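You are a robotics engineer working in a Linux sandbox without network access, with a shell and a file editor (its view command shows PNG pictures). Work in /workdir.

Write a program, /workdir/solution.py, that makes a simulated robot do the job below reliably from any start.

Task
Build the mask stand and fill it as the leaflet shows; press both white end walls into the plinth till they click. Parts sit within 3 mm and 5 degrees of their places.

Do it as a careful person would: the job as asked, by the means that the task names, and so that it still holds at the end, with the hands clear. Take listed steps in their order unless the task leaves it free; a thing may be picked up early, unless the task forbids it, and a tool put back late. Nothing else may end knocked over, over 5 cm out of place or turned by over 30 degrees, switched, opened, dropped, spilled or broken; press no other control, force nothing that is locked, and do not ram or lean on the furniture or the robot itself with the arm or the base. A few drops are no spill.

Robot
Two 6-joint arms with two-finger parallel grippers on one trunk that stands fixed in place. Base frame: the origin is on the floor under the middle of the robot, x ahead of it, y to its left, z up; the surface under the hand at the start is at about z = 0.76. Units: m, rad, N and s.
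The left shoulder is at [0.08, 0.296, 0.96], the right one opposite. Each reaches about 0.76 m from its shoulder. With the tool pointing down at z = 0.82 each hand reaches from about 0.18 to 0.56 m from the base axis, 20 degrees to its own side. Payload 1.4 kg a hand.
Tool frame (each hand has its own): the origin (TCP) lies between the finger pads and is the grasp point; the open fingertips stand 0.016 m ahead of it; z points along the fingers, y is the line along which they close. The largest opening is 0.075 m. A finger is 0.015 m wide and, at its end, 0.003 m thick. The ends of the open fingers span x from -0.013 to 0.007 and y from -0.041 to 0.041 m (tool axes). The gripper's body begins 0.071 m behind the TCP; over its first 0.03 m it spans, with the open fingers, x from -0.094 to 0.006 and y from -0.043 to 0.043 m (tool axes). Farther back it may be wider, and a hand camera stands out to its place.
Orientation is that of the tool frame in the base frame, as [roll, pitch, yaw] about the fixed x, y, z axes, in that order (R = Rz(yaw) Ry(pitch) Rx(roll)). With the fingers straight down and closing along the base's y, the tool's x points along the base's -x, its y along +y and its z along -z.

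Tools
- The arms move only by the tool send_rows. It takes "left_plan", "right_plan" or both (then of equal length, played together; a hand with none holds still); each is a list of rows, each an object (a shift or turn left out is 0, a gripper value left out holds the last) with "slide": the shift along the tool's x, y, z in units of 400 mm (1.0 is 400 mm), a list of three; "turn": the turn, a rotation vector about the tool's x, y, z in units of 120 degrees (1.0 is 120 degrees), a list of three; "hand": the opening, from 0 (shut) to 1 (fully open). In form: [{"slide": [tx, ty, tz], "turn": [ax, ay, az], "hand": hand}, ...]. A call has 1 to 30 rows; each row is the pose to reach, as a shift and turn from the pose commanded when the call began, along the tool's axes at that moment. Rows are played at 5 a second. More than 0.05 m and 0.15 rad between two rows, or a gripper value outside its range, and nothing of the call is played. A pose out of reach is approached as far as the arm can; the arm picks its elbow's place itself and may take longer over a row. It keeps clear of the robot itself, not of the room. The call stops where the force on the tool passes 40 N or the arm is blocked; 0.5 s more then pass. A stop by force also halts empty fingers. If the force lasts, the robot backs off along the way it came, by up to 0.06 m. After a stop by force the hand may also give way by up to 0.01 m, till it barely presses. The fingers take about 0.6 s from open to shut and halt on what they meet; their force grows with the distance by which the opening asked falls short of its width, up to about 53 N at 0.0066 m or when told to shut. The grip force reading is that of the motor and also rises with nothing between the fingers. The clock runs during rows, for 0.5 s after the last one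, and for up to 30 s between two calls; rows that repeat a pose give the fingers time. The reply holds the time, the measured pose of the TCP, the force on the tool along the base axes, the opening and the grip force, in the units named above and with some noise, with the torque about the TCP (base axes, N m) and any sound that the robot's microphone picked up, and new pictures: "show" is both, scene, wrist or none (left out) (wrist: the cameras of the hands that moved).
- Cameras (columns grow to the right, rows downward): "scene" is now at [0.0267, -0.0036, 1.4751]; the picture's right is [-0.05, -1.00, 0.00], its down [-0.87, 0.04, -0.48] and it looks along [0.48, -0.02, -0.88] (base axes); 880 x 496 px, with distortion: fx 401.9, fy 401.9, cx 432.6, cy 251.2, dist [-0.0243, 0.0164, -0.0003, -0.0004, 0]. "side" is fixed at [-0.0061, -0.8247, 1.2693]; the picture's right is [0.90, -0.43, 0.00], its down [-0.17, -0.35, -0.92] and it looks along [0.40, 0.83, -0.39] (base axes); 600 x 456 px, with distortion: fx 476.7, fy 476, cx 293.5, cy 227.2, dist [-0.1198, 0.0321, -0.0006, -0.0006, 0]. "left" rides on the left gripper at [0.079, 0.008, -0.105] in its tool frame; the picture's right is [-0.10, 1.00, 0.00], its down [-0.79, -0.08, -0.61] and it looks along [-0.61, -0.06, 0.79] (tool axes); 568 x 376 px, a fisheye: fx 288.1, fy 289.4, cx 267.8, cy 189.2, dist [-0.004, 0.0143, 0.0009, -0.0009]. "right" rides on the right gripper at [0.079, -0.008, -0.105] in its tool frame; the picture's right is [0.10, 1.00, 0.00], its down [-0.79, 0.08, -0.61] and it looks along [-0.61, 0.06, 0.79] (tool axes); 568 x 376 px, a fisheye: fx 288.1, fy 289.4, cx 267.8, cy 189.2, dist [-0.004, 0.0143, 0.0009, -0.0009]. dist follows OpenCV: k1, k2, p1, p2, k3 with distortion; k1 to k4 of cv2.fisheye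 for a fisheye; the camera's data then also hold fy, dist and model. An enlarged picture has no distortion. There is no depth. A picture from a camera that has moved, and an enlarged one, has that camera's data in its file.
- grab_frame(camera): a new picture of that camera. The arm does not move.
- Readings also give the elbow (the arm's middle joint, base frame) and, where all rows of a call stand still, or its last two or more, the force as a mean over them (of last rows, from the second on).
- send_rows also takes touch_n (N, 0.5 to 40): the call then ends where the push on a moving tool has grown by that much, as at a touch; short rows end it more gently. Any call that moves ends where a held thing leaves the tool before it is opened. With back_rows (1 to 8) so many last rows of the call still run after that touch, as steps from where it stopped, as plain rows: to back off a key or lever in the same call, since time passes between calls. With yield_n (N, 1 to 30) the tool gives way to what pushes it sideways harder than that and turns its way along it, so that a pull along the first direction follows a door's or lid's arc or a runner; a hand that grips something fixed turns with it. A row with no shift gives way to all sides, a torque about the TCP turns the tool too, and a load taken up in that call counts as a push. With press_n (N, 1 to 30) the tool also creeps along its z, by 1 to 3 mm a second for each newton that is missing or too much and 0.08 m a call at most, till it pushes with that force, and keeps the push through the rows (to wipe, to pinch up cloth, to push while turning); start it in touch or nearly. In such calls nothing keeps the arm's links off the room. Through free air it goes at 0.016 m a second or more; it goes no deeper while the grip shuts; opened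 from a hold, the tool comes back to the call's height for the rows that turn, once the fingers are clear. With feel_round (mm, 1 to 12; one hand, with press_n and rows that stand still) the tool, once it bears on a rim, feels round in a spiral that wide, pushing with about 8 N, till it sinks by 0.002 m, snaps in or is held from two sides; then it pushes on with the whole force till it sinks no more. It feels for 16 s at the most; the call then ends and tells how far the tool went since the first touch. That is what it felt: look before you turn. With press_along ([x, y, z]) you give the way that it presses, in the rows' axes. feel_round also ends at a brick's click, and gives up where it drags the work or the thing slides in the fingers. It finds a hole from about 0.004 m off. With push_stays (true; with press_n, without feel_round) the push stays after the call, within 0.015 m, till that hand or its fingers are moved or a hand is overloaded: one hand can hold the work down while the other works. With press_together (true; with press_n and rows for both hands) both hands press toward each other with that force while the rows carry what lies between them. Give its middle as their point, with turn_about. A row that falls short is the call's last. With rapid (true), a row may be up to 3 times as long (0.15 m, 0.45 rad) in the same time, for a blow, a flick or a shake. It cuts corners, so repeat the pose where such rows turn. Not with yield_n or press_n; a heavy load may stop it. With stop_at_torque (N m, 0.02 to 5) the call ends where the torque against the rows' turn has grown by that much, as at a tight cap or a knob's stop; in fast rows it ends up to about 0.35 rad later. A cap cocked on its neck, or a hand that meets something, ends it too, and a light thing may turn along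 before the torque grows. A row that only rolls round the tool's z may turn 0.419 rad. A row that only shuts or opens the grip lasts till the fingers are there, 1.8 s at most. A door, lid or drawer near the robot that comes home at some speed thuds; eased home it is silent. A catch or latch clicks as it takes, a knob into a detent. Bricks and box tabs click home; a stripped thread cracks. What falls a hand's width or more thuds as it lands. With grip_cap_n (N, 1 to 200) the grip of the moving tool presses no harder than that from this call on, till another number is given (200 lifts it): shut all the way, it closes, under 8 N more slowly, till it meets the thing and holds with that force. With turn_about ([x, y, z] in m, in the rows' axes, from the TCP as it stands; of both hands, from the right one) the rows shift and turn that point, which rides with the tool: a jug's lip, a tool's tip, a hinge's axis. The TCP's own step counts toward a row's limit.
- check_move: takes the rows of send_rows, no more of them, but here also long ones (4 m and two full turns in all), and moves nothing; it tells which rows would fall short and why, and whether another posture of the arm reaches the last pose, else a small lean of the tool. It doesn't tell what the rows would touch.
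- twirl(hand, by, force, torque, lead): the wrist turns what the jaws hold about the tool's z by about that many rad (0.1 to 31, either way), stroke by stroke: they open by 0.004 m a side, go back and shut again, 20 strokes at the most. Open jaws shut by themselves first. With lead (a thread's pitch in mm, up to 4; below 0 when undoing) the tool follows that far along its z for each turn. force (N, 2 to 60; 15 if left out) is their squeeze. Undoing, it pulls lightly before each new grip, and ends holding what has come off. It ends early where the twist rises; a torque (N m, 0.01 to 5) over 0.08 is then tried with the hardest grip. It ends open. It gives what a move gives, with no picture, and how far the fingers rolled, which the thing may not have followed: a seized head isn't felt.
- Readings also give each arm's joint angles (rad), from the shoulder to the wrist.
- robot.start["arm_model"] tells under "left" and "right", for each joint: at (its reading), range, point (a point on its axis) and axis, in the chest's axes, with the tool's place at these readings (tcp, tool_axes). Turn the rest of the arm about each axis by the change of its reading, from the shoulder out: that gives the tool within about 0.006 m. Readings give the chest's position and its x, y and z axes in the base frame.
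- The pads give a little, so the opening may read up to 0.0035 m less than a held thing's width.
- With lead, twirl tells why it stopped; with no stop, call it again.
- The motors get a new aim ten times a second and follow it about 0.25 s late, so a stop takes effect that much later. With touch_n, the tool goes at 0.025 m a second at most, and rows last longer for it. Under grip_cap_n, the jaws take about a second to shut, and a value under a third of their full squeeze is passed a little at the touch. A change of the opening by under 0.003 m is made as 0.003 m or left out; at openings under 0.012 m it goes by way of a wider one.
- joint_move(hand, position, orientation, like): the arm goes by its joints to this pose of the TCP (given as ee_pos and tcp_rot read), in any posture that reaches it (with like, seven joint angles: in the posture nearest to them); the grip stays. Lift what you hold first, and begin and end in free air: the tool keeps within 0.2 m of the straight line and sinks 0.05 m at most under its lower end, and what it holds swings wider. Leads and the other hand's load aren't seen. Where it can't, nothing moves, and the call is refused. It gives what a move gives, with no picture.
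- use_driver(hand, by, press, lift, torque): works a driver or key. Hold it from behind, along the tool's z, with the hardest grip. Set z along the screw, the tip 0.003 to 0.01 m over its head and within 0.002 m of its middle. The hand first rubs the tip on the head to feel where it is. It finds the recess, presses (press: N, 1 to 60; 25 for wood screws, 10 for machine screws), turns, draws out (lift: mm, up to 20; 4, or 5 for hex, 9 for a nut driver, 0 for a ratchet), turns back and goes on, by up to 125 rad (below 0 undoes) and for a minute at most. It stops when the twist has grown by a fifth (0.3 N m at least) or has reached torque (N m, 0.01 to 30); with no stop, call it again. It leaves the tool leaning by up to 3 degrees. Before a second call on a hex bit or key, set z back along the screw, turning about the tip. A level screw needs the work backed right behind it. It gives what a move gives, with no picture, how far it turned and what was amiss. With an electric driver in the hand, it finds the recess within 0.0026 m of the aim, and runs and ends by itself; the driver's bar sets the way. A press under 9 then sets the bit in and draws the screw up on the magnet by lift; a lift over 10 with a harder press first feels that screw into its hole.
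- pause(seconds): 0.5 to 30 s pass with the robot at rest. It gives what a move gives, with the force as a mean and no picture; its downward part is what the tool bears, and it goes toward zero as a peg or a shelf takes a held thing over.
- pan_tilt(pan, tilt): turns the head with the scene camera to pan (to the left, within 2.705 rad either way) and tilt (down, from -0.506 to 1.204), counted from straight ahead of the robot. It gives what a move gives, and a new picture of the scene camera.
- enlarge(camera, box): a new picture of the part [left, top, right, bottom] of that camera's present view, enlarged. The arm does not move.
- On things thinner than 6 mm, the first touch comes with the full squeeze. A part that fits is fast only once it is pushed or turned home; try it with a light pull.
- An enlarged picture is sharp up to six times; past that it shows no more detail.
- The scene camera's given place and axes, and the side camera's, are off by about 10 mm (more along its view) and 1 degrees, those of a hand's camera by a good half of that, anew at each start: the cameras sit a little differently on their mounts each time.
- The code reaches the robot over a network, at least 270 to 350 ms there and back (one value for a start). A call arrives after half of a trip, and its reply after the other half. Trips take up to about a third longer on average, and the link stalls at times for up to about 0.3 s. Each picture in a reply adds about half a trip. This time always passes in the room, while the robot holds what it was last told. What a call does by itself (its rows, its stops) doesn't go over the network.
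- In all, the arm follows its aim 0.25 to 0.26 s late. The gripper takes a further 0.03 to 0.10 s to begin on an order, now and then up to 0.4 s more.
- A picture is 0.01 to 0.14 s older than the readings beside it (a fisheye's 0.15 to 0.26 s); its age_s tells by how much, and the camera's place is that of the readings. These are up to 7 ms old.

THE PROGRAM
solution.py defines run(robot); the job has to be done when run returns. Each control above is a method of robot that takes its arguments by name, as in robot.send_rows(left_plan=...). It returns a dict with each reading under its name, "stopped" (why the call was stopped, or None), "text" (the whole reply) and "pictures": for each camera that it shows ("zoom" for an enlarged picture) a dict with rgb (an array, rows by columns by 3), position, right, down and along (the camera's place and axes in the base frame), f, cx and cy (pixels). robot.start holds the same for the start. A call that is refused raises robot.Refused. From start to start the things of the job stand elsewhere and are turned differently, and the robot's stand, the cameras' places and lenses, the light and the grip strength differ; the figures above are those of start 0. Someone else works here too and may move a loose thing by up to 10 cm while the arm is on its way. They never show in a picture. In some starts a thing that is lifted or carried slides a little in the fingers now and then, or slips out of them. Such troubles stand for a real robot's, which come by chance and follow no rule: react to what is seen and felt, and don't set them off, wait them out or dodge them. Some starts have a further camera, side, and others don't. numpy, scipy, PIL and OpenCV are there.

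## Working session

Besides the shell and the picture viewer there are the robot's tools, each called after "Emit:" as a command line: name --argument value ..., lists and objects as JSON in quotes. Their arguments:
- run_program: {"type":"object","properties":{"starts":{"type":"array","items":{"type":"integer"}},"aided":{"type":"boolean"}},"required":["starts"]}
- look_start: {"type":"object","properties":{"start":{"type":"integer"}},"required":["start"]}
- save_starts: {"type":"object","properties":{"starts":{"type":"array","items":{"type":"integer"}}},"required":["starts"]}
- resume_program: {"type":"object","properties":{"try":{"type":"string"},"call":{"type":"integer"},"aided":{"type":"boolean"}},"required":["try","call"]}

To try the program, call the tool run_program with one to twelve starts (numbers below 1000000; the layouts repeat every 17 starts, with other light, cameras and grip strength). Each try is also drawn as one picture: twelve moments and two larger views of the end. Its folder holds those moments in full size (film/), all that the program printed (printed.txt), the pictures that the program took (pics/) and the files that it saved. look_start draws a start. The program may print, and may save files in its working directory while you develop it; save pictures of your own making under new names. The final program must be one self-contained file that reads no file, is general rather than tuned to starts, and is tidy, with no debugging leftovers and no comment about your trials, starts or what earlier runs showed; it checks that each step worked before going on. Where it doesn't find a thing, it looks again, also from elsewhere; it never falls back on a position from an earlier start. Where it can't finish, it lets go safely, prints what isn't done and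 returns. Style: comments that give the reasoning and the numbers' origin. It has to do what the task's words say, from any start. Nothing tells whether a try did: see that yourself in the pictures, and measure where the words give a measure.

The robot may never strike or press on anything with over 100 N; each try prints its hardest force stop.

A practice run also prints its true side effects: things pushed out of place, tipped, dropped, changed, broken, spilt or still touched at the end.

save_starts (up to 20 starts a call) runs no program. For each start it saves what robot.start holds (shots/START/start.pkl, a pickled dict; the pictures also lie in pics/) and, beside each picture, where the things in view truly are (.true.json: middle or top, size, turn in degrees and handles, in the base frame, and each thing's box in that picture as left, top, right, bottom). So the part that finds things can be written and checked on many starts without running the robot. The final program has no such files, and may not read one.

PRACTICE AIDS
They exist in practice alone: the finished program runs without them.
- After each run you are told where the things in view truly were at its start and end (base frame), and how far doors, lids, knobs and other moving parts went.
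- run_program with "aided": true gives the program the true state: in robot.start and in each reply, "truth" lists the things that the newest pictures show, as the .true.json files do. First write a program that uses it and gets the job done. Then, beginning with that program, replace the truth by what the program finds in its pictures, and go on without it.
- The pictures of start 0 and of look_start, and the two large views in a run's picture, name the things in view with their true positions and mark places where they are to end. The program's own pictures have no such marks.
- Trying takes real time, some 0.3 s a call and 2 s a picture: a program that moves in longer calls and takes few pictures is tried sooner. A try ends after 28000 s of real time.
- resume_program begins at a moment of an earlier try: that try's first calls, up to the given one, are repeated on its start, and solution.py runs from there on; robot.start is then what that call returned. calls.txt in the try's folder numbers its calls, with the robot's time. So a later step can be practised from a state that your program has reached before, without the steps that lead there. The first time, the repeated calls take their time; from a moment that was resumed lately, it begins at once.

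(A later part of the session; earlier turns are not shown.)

View /workdir/v/scenes0.png

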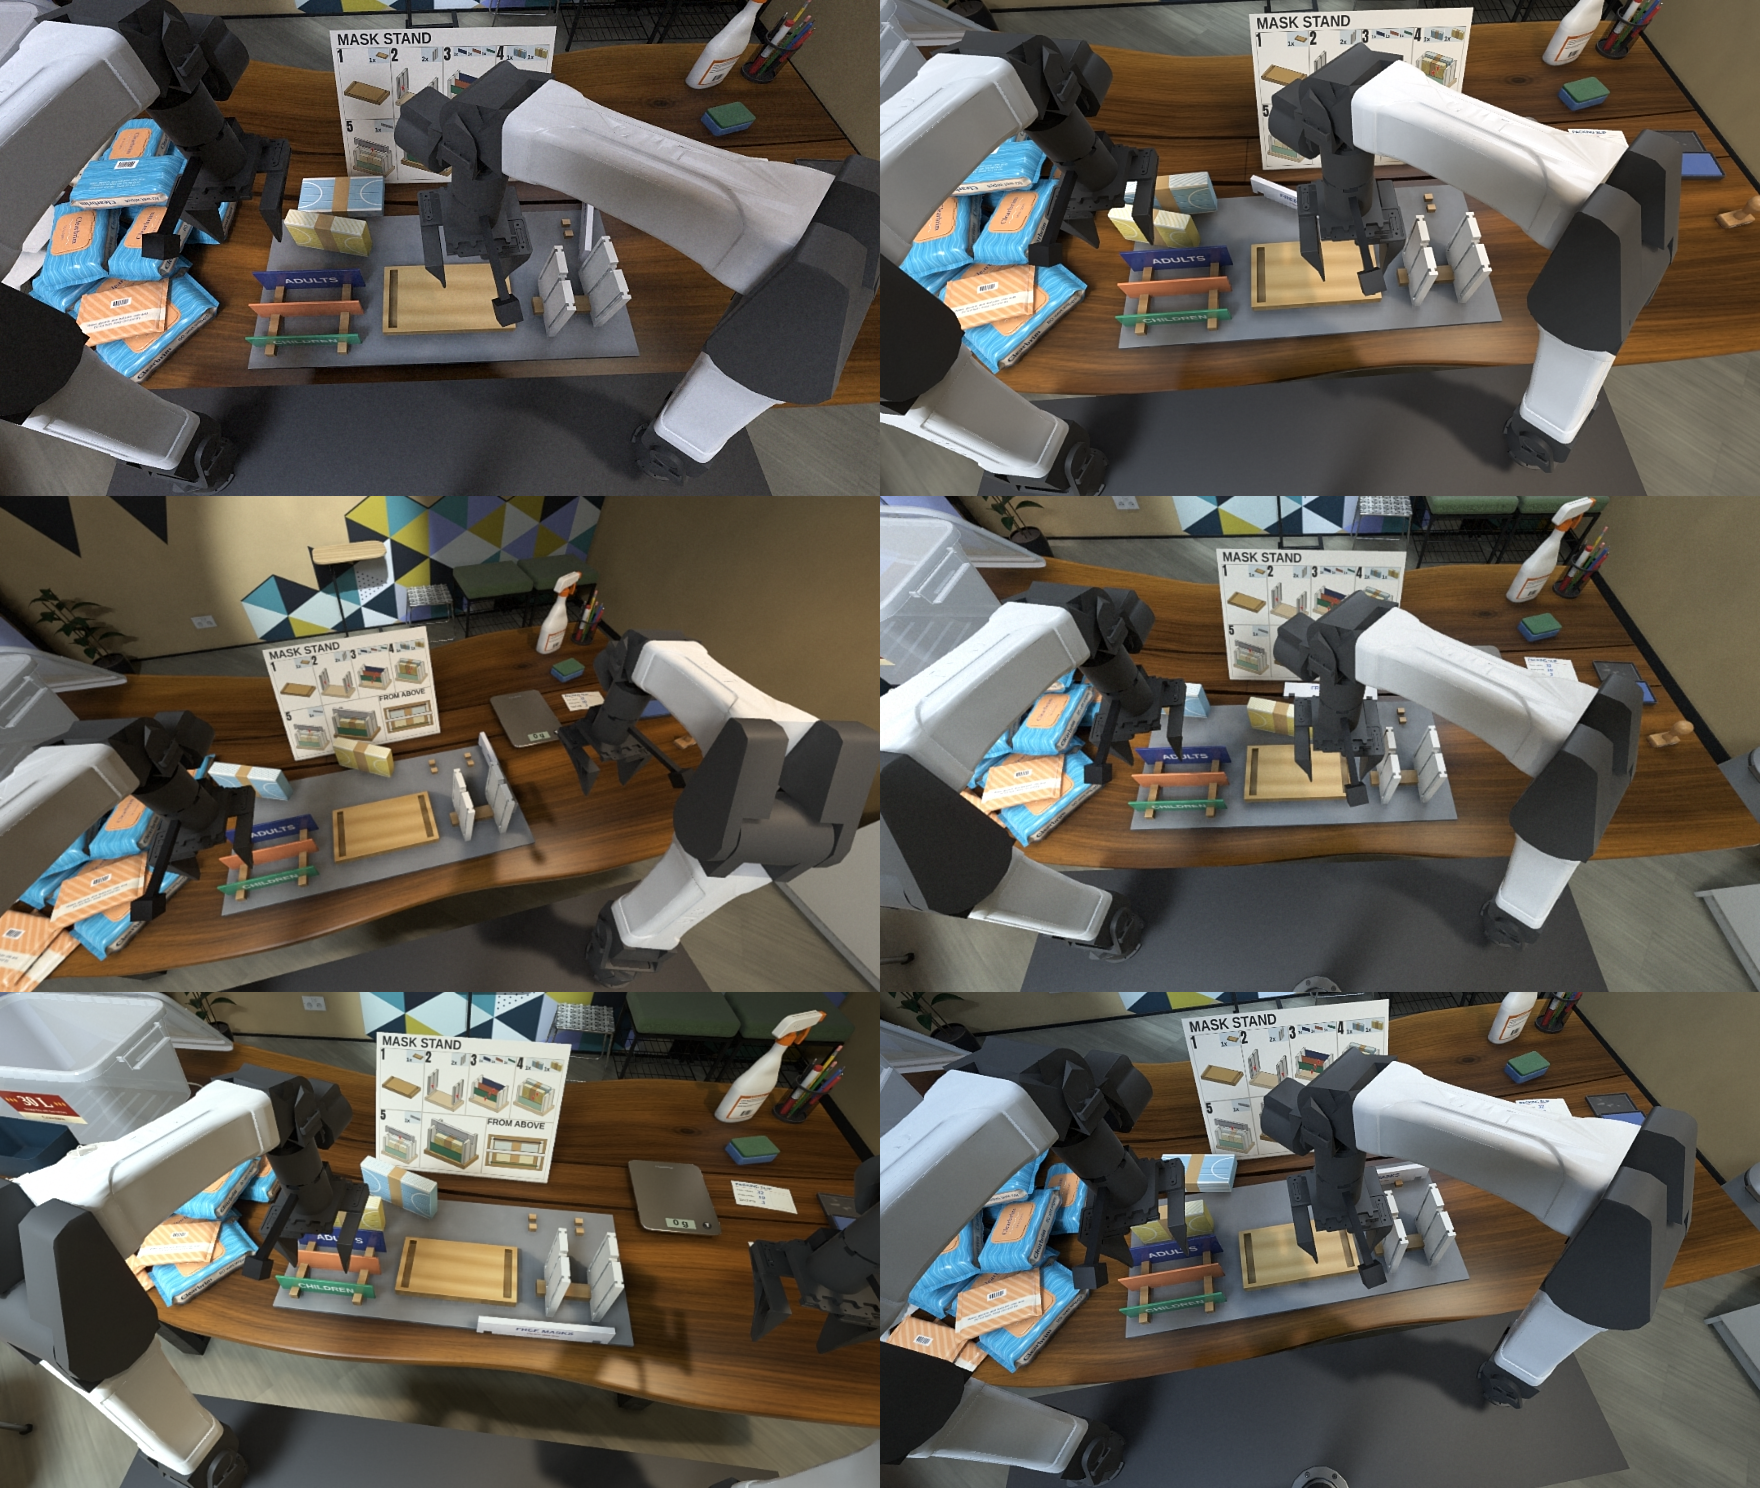

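View /workdir/v/scenes1.png

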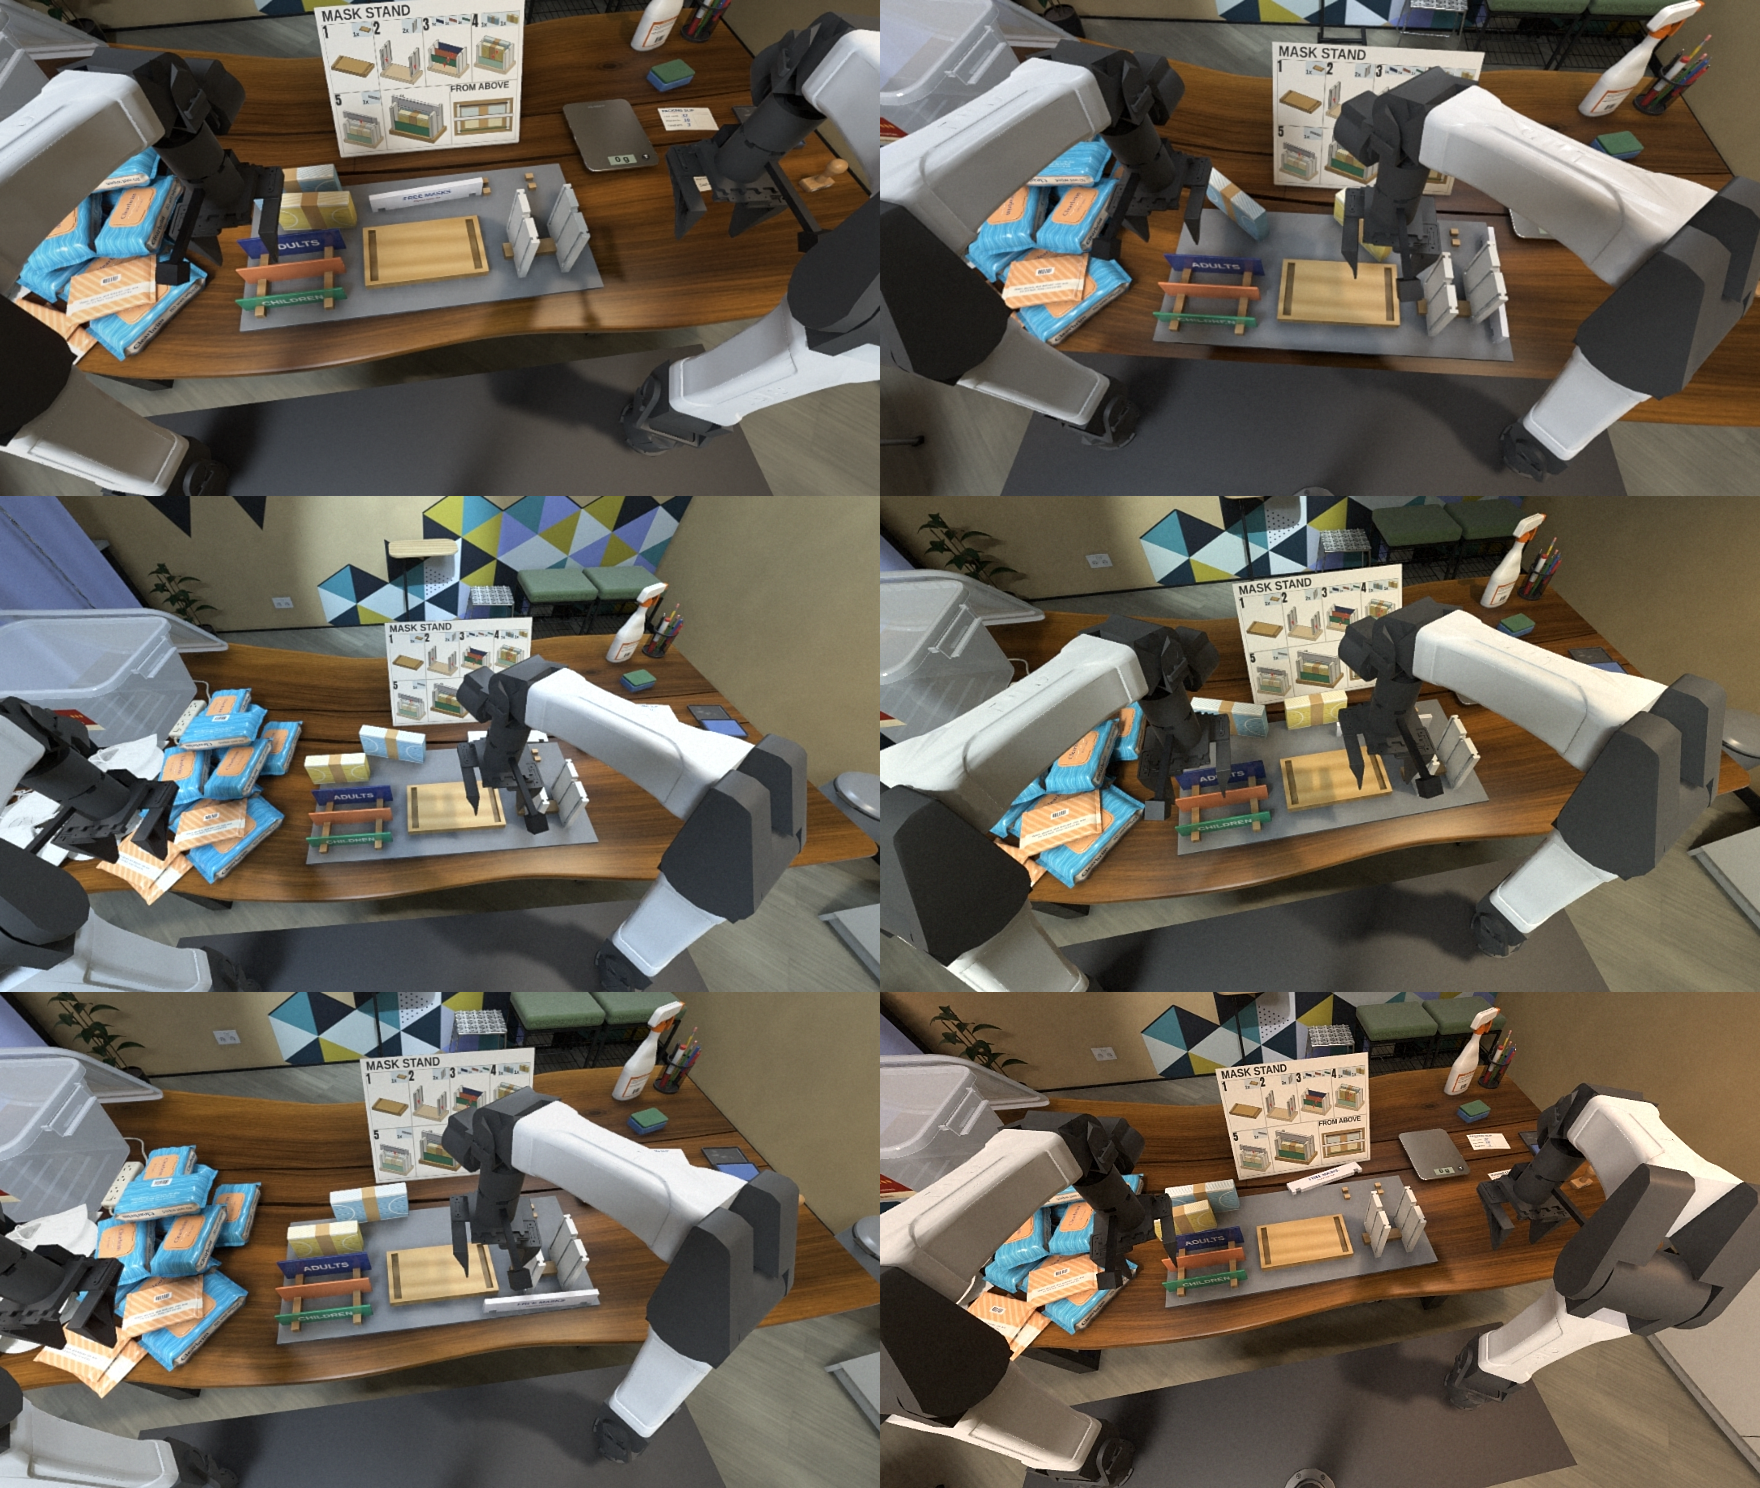

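View /workdir/v/scenes2.png

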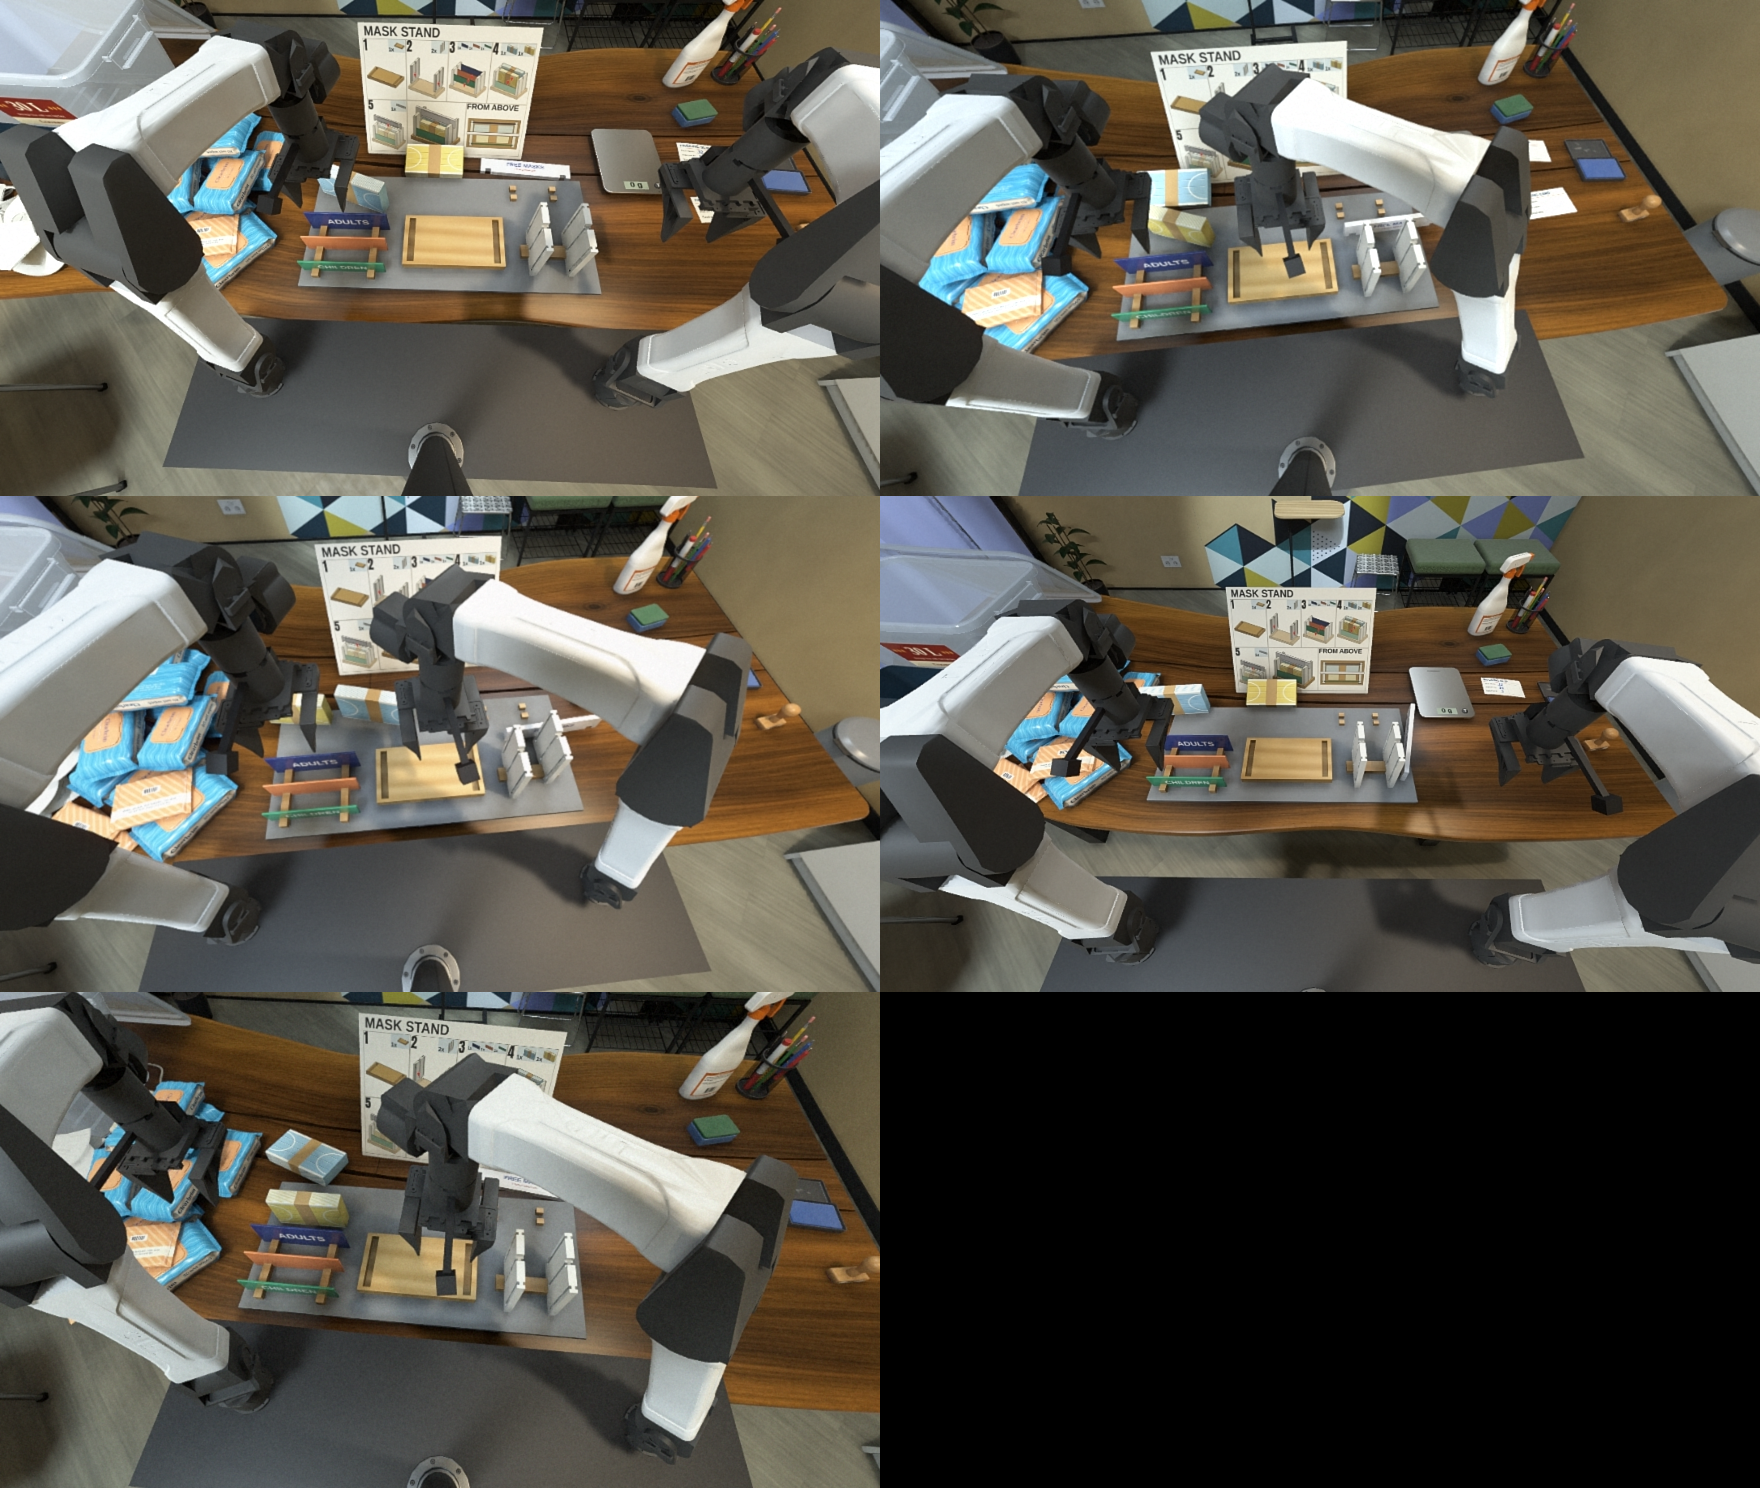

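```bash
cd /workdir; cat > solution.py <<'EOF'
import numpy as np, os, sys
from PIL import Image
def run(robot):
    print(os.getcwd(), sys.version, os.listdir('.'))
    print([m for m in dir(robot) if not m.startswith('_')])
    print(robot.start.keys())
    boxes = [(315,0,530,160),(325,15,425,95),(420,10,525,90),(330,85,450,155),(430,75,530,150),(355,205,500,295),(490,165,610,290),(230,215,360,330),(360,165,500,225),(270,155,370,240)]
    for b in boxes:
        r = robot.enlarge(camera='scene', box=list(b))
        p = r['pictures']['zoom']
        print(b, {k:(v if k!='rgb' else v.shape) for k,v in p.items()}, r['time'] if 'time' in r else None)
    print(r.keys()); print(r['text'])
EOF
```

```text
(no output)
```

Emit:
run_program --starts '[6]' --aided true

```text
start 6: the program ran to its end; ended at 5 s after 10 calls; force stops 0; side effects: none; picture: runs/002_start6/film.png
truly, at the start (base frame, m): green panel middle [0.35, 0.217, 0.794], turned -90.0 degrees; orange panel middle [0.405, 0.217, 0.8], turned -90.0 degrees; blue panel middle [0.46, 0.217, 0.806], turned -90.0 degrees; yellow mask bundle middle [0.527, 0.175, 0.813], turned 85.0 degrees; blue mask bundle middle [0.587, 0.215, 0.817], turned -90.0 degrees; header rail middle [0.553, -0.051, 0.793], turned -86.0 degrees; grooved end wall middle [0.405, -0.21, 0.836], turned -90.0 degrees; grooved end wall middle [0.405, -0.295, 0.836], turned -90.0 degrees; mask stand plinth middle [0.425, -0.03, 0.782], turned -90.0 degrees; wet wipe pack middle [0.384, 0.488, 0.785], turned -40.0 degrees; grey parts board middle [0.465, -0.02, 0.773], turned -90.0 degrees; travel wipe sachet middle [0.403, 0.538, 0.815], turned -78.0 degrees; wet wipe pack middle [0.552, 0.509,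 0.836], turned -7.0 degrees; kitchen scale tare button middle [0.604, -0.555, 0.779], slid to -0.0 (shut 0.0, open 0.002); wet wipe pack middle [0.464, 0.559, 0.785], turned -37.0 degrees
truly, at the end (base frame, m): green panel middle [0.35, 0.217, 0.794], turned -90.0 degrees; orange panel middle [0.405, 0.217, 0.8], turned -90.0 degrees; blue panel middle [0.46, 0.217, 0.806], turned -90.0 degrees; yellow mask bundle middle [0.527, 0.175, 0.813], turned 85.0 degrees; blue mask bundle middle [0.587, 0.215, 0.817], turned -90.0 degrees; header rail middle [0.553, -0.051, 0.793], turned -86.0 degrees; grooved end wall middle [0.405, -0.21, 0.836], turned -90.0 degrees; grooved end wall middle [0.405, -0.295, 0.836], turned -90.0 degrees; mask stand plinth middle [0.425, -0.03, 0.782], turned -90.0 degrees; wet wipe pack middle [0.384, 0.488, 0.785], turned -40.0 degrees; grey parts board middle [0.465, -0.02, 0.773], turned -90.0 degrees; travel wipe sachet middle [0.403, 0.538, 0.815], turned -78.0 degrees; wet wipe pack middle [0.552, 0.509, 0.836], turned -7.0 degrees; kitchen scale tare button middle [0.604, -0.555, 0.779], slid to -0.0 (shut 0.0, open 0.002); wet wipe pack middle [0.464, 0.559, 0.785], turned -37.0 degrees
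truly, parts that move: kitchen scale tare button slides from 0 (shut) to 2 (open) mm: -0 at the start, -0 to -0 on the way, -0 at the end
 795.0, 'cy': 1457.8, 'age_s': 0.023, 'rgb': (497, 880, 3)} None
(420, 10, 525, 90) {'position': array([ 0.0284, -0.009 ,  1.4772]), 'right': array([-0.1211, -0.9926,  0.    ]), 'down': array([-0.8547,  0.1043, -0.5085]), 'along': array([ 0.5048, -0.0616, -0.8611]), 'f': 2471.7, 'cx': 193.0, 'cy': 1489.0, 'age_s': 0.051, 'rgb': (497, 880, 3)} None
(330, 85, 450, 155) {'position': array([ 0.0284, -0.009 ,  1.4772]), 'right': array([-0.1211, -0.9926,  0.    ]), 'down': array([-0.8547,  0.1043, -0.5085]), 'along': array([ 0.5048, -0.0616, -0.8611]), 'f': 2840.6, 'cx': 741.4, 'cy': 1176.1, 'age_s': 0.022, 'rgb': (497, 880, 3)} None
(430, 75, 530, 150) {'position': array([ 0.0284, -0.009 ,  1.4772]), 'right': array([-0.1211, -0.9926,  0.    ]), 'down': array([-0.8547,  0.1043, -0.5085]), 'along': array([ 0.5048, -0.0616, -0.8611]), 'f': 2649.1, 'cx': 126.6, 'cy': 1163.3, 'age_s': 0.036, 'rgb': (497, 880, 3)} None
(355, 205, 500, 295) {'position': array([ 0.0284, -0.009 ,  1.4772]), 'right': array([-0.1211, -0.9926,  0.    ]), 'down': array([-0.8547,  0.1043, -0.5085]), 'along': array([ 0.5048, -0.0616, -0.8611]), 'f': 2225.7, 'cx': 467.8, 'cy': 255.2, 'age_s': 0.054, 'rgb': (497, 880, 3)} None
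(490, 165, 610, 290) {'position': array([ 0.0284, -0.009 ,  1.4772]), 'right': array([-0.1211, -0.9926,  0.    ]), 'down': array([-0.8547,  0.1043, -0.5085]), 'along': array([ 0.5048, -0.0616, -0.8611]), 'f': 1596.0, 'cx': -27.0, 'cy': 342.9, 'age_s': 0.045, 'rgb': (497, 880, 3)} None
(230, 215, 360, 330) {'position': array([ 0.0284, -0.009 ,  1.4772]), 'right': array([-0.1211, -0.9926,  0.    ]), 'down': array([-0.8547,  0.1043, -0.5085]), 'along': array([ 0.5048, -0.0616, -0.8611]), 'f': 1733.4, 'cx': 1034.1, 'cy': 156.3, 'age_s': 0.049, 'rgb': (497, 880, 3)} None
(360, 165, 500, 225) {'position': array([ 0.0284, -0.009 ,  1.4772]), 'right': array([-0.1211, -0.9926,  0.    ]), 'down': array([-0.8547,  0.1043, -0.5085]), 'along': array([ 0.5048, -0.0616, -0.8611]), 'f': 2529.0, 'cx': 456.2, 'cy': 601.6, 'age_s': 0.04, 'rgb': (497, 880, 3)} None
(270, 155, 370, 240) {'position': array([ 0.0284, -0.009 ,  1.4772]), 'right': array([-0.1211, -0.9926,  0.    ]), 'down': array([-0.8547,  0.1043, -0.5085]), 'along': array([ 0.5048, -0.0616, -0.8611]), 'f': 2347.9, 'cx': 1097.8, 'cy': 562.5, 'age_s': 0.021, 'rgb': (497, 880, 3)} None
dict_keys(['stopped', 'text', '5.83 times; it has an f, cx and cy of its own', 'truth', 'pictures'])
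5.83 times; it has an f, cx and cy of its own
```

```bash
cd /workdir; ls -R runs/002_start6 | head -70; head -c 1500 runs/002_start6/printed.txt; cat runs/002_start6/calls.txt; cd runs/002_start6/pics; python3 -c "
from PIL import Image
import glob
f=sorted(glob.glob('*zoom*.png'))
W=Image.new('RGB',(1760,497*2))
for j,n in enumerate(f[1:5]): W.paste(Image.open(n),((j%2)*880,(j//2)*497))
W.save('/workdir/v/a.png')
W=Image.new('RGB',(1760,497*3))
for j,n in enumerate(f[5:]+f[:1]): W.paste(Image.open(n),((j%2)*880,(j//2)*497))
W.save('/workdir/v/b.png')
"
```

```text
runs/002_start6:
calls.txt
film
film.png
pics
printed.txt
solution.py

runs/002_start6/film:
00_0s.png
01_0s.png
02_0s.png
03_5s.png
04_5s.png
05_5s.png
06_5s.png
07_5s.png
08_5s.png
09_5s.png
10_5s.png
11_5s.png

runs/002_start6/pics:
000_left.json
000_left.png
000_right.json
000_right.png
000_scene.json
000_scene.png
000_side.json
000_side.png
001_zoom.json
001_zoom.png
002_zoom.json
002_zoom.png
003_zoom.json
003_zoom.png
004_zoom.json
004_zoom.png
005_zoom.json
005_zoom.png
006_zoom.json
006_zoom.png
007_zoom.json
007_zoom.png
008_zoom.json
008_zoom.png
009_zoom.json
009_zoom.png
010_zoom.json
010_zoom.png
/workdir/runs/002_start6 3.13.15 (main, Aug  5 2026, 12:25:43) [GCC 15.3.0] ['.link', 'solution.py', 'printed.txt', 'pics']
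['Refused', 'start']
dict_keys(['stopped', 'text', 'time', 'left_ee_pos', 'left_tcp_rot', 'left_contact_force', 'left_ft_torque', 'left_gripper_width', 'left_grip_force', 'left_joint angles', 'left_elbow', 'right_ee_pos', 'right_tcp_rot', 'right_contact_force', 'right_ft_torque', 'right_gripper_width', 'right_grip_force', 'right_joint angles', 'right_elbow', 'chest position', 'chest axes', 'head pan, tilt', 'truth', 'pictures', 'arm_model'])
(315, 0, 530, 160) {'position': array([ 0.0284, -0.009 ,  1.4772]), 'right': array([-0.1211, -0.9926,  0.    ]), 'down': array([-0.8547,  0.1043, -0.5085]), 'along': array([ 0.5048, -0.0616, -0.8611]), 'f': 1239.7, 'cx': 470.9, 'cy': 778.1, 'age_s': 0.029, 'rgb': (497, 880, 3)} None
(325, 15, 425, 95) {'position': array([ 0.0284, -0.009 ,  1.4772]), 'right': array([-0.1211, -0.9926,  0.    ]), 'down': array([-0.8547,  0.1043, -0.5085]), 'along': array([ 0.5048, -0.0616, -0.8611]), 'f': 2471.7, 'cx': 795.0, 'cy': 1457.8, 'age_s': 0.023, 'rgb': (497, 880, 3)} None
(420, 10, 525, 90) {'position': array([ 0.0284, -0.009 ,  1.4772]), 'right': array([-0.1211, -0.9926,  0.    ]), 'down': array([-0.8547,  0.1043, -0.5085]), 'along': array([ 0.5048, -0.0616, -0.8611]), 'f': 2471.7, 'cx': 193.0, 'cy': 1489.0, 'age_s': 0.051, 'rgb': (497, 880, 3)} None
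(330, 85, 450, 155) {'position': array([ 0.0284, -0.009 ,  1.4772]), 'right'1 0.2 s enlarge
2 0.7 s enlarge
3 1.3 s enlarge
4 1.8 s enlarge
5 2.4 s enlarge
6 2.9 s enlarge
7 3.4 s enlarge
8 4.0 s enlarge
9 4.5 s enlarge
10 5.1 s enlarge
```

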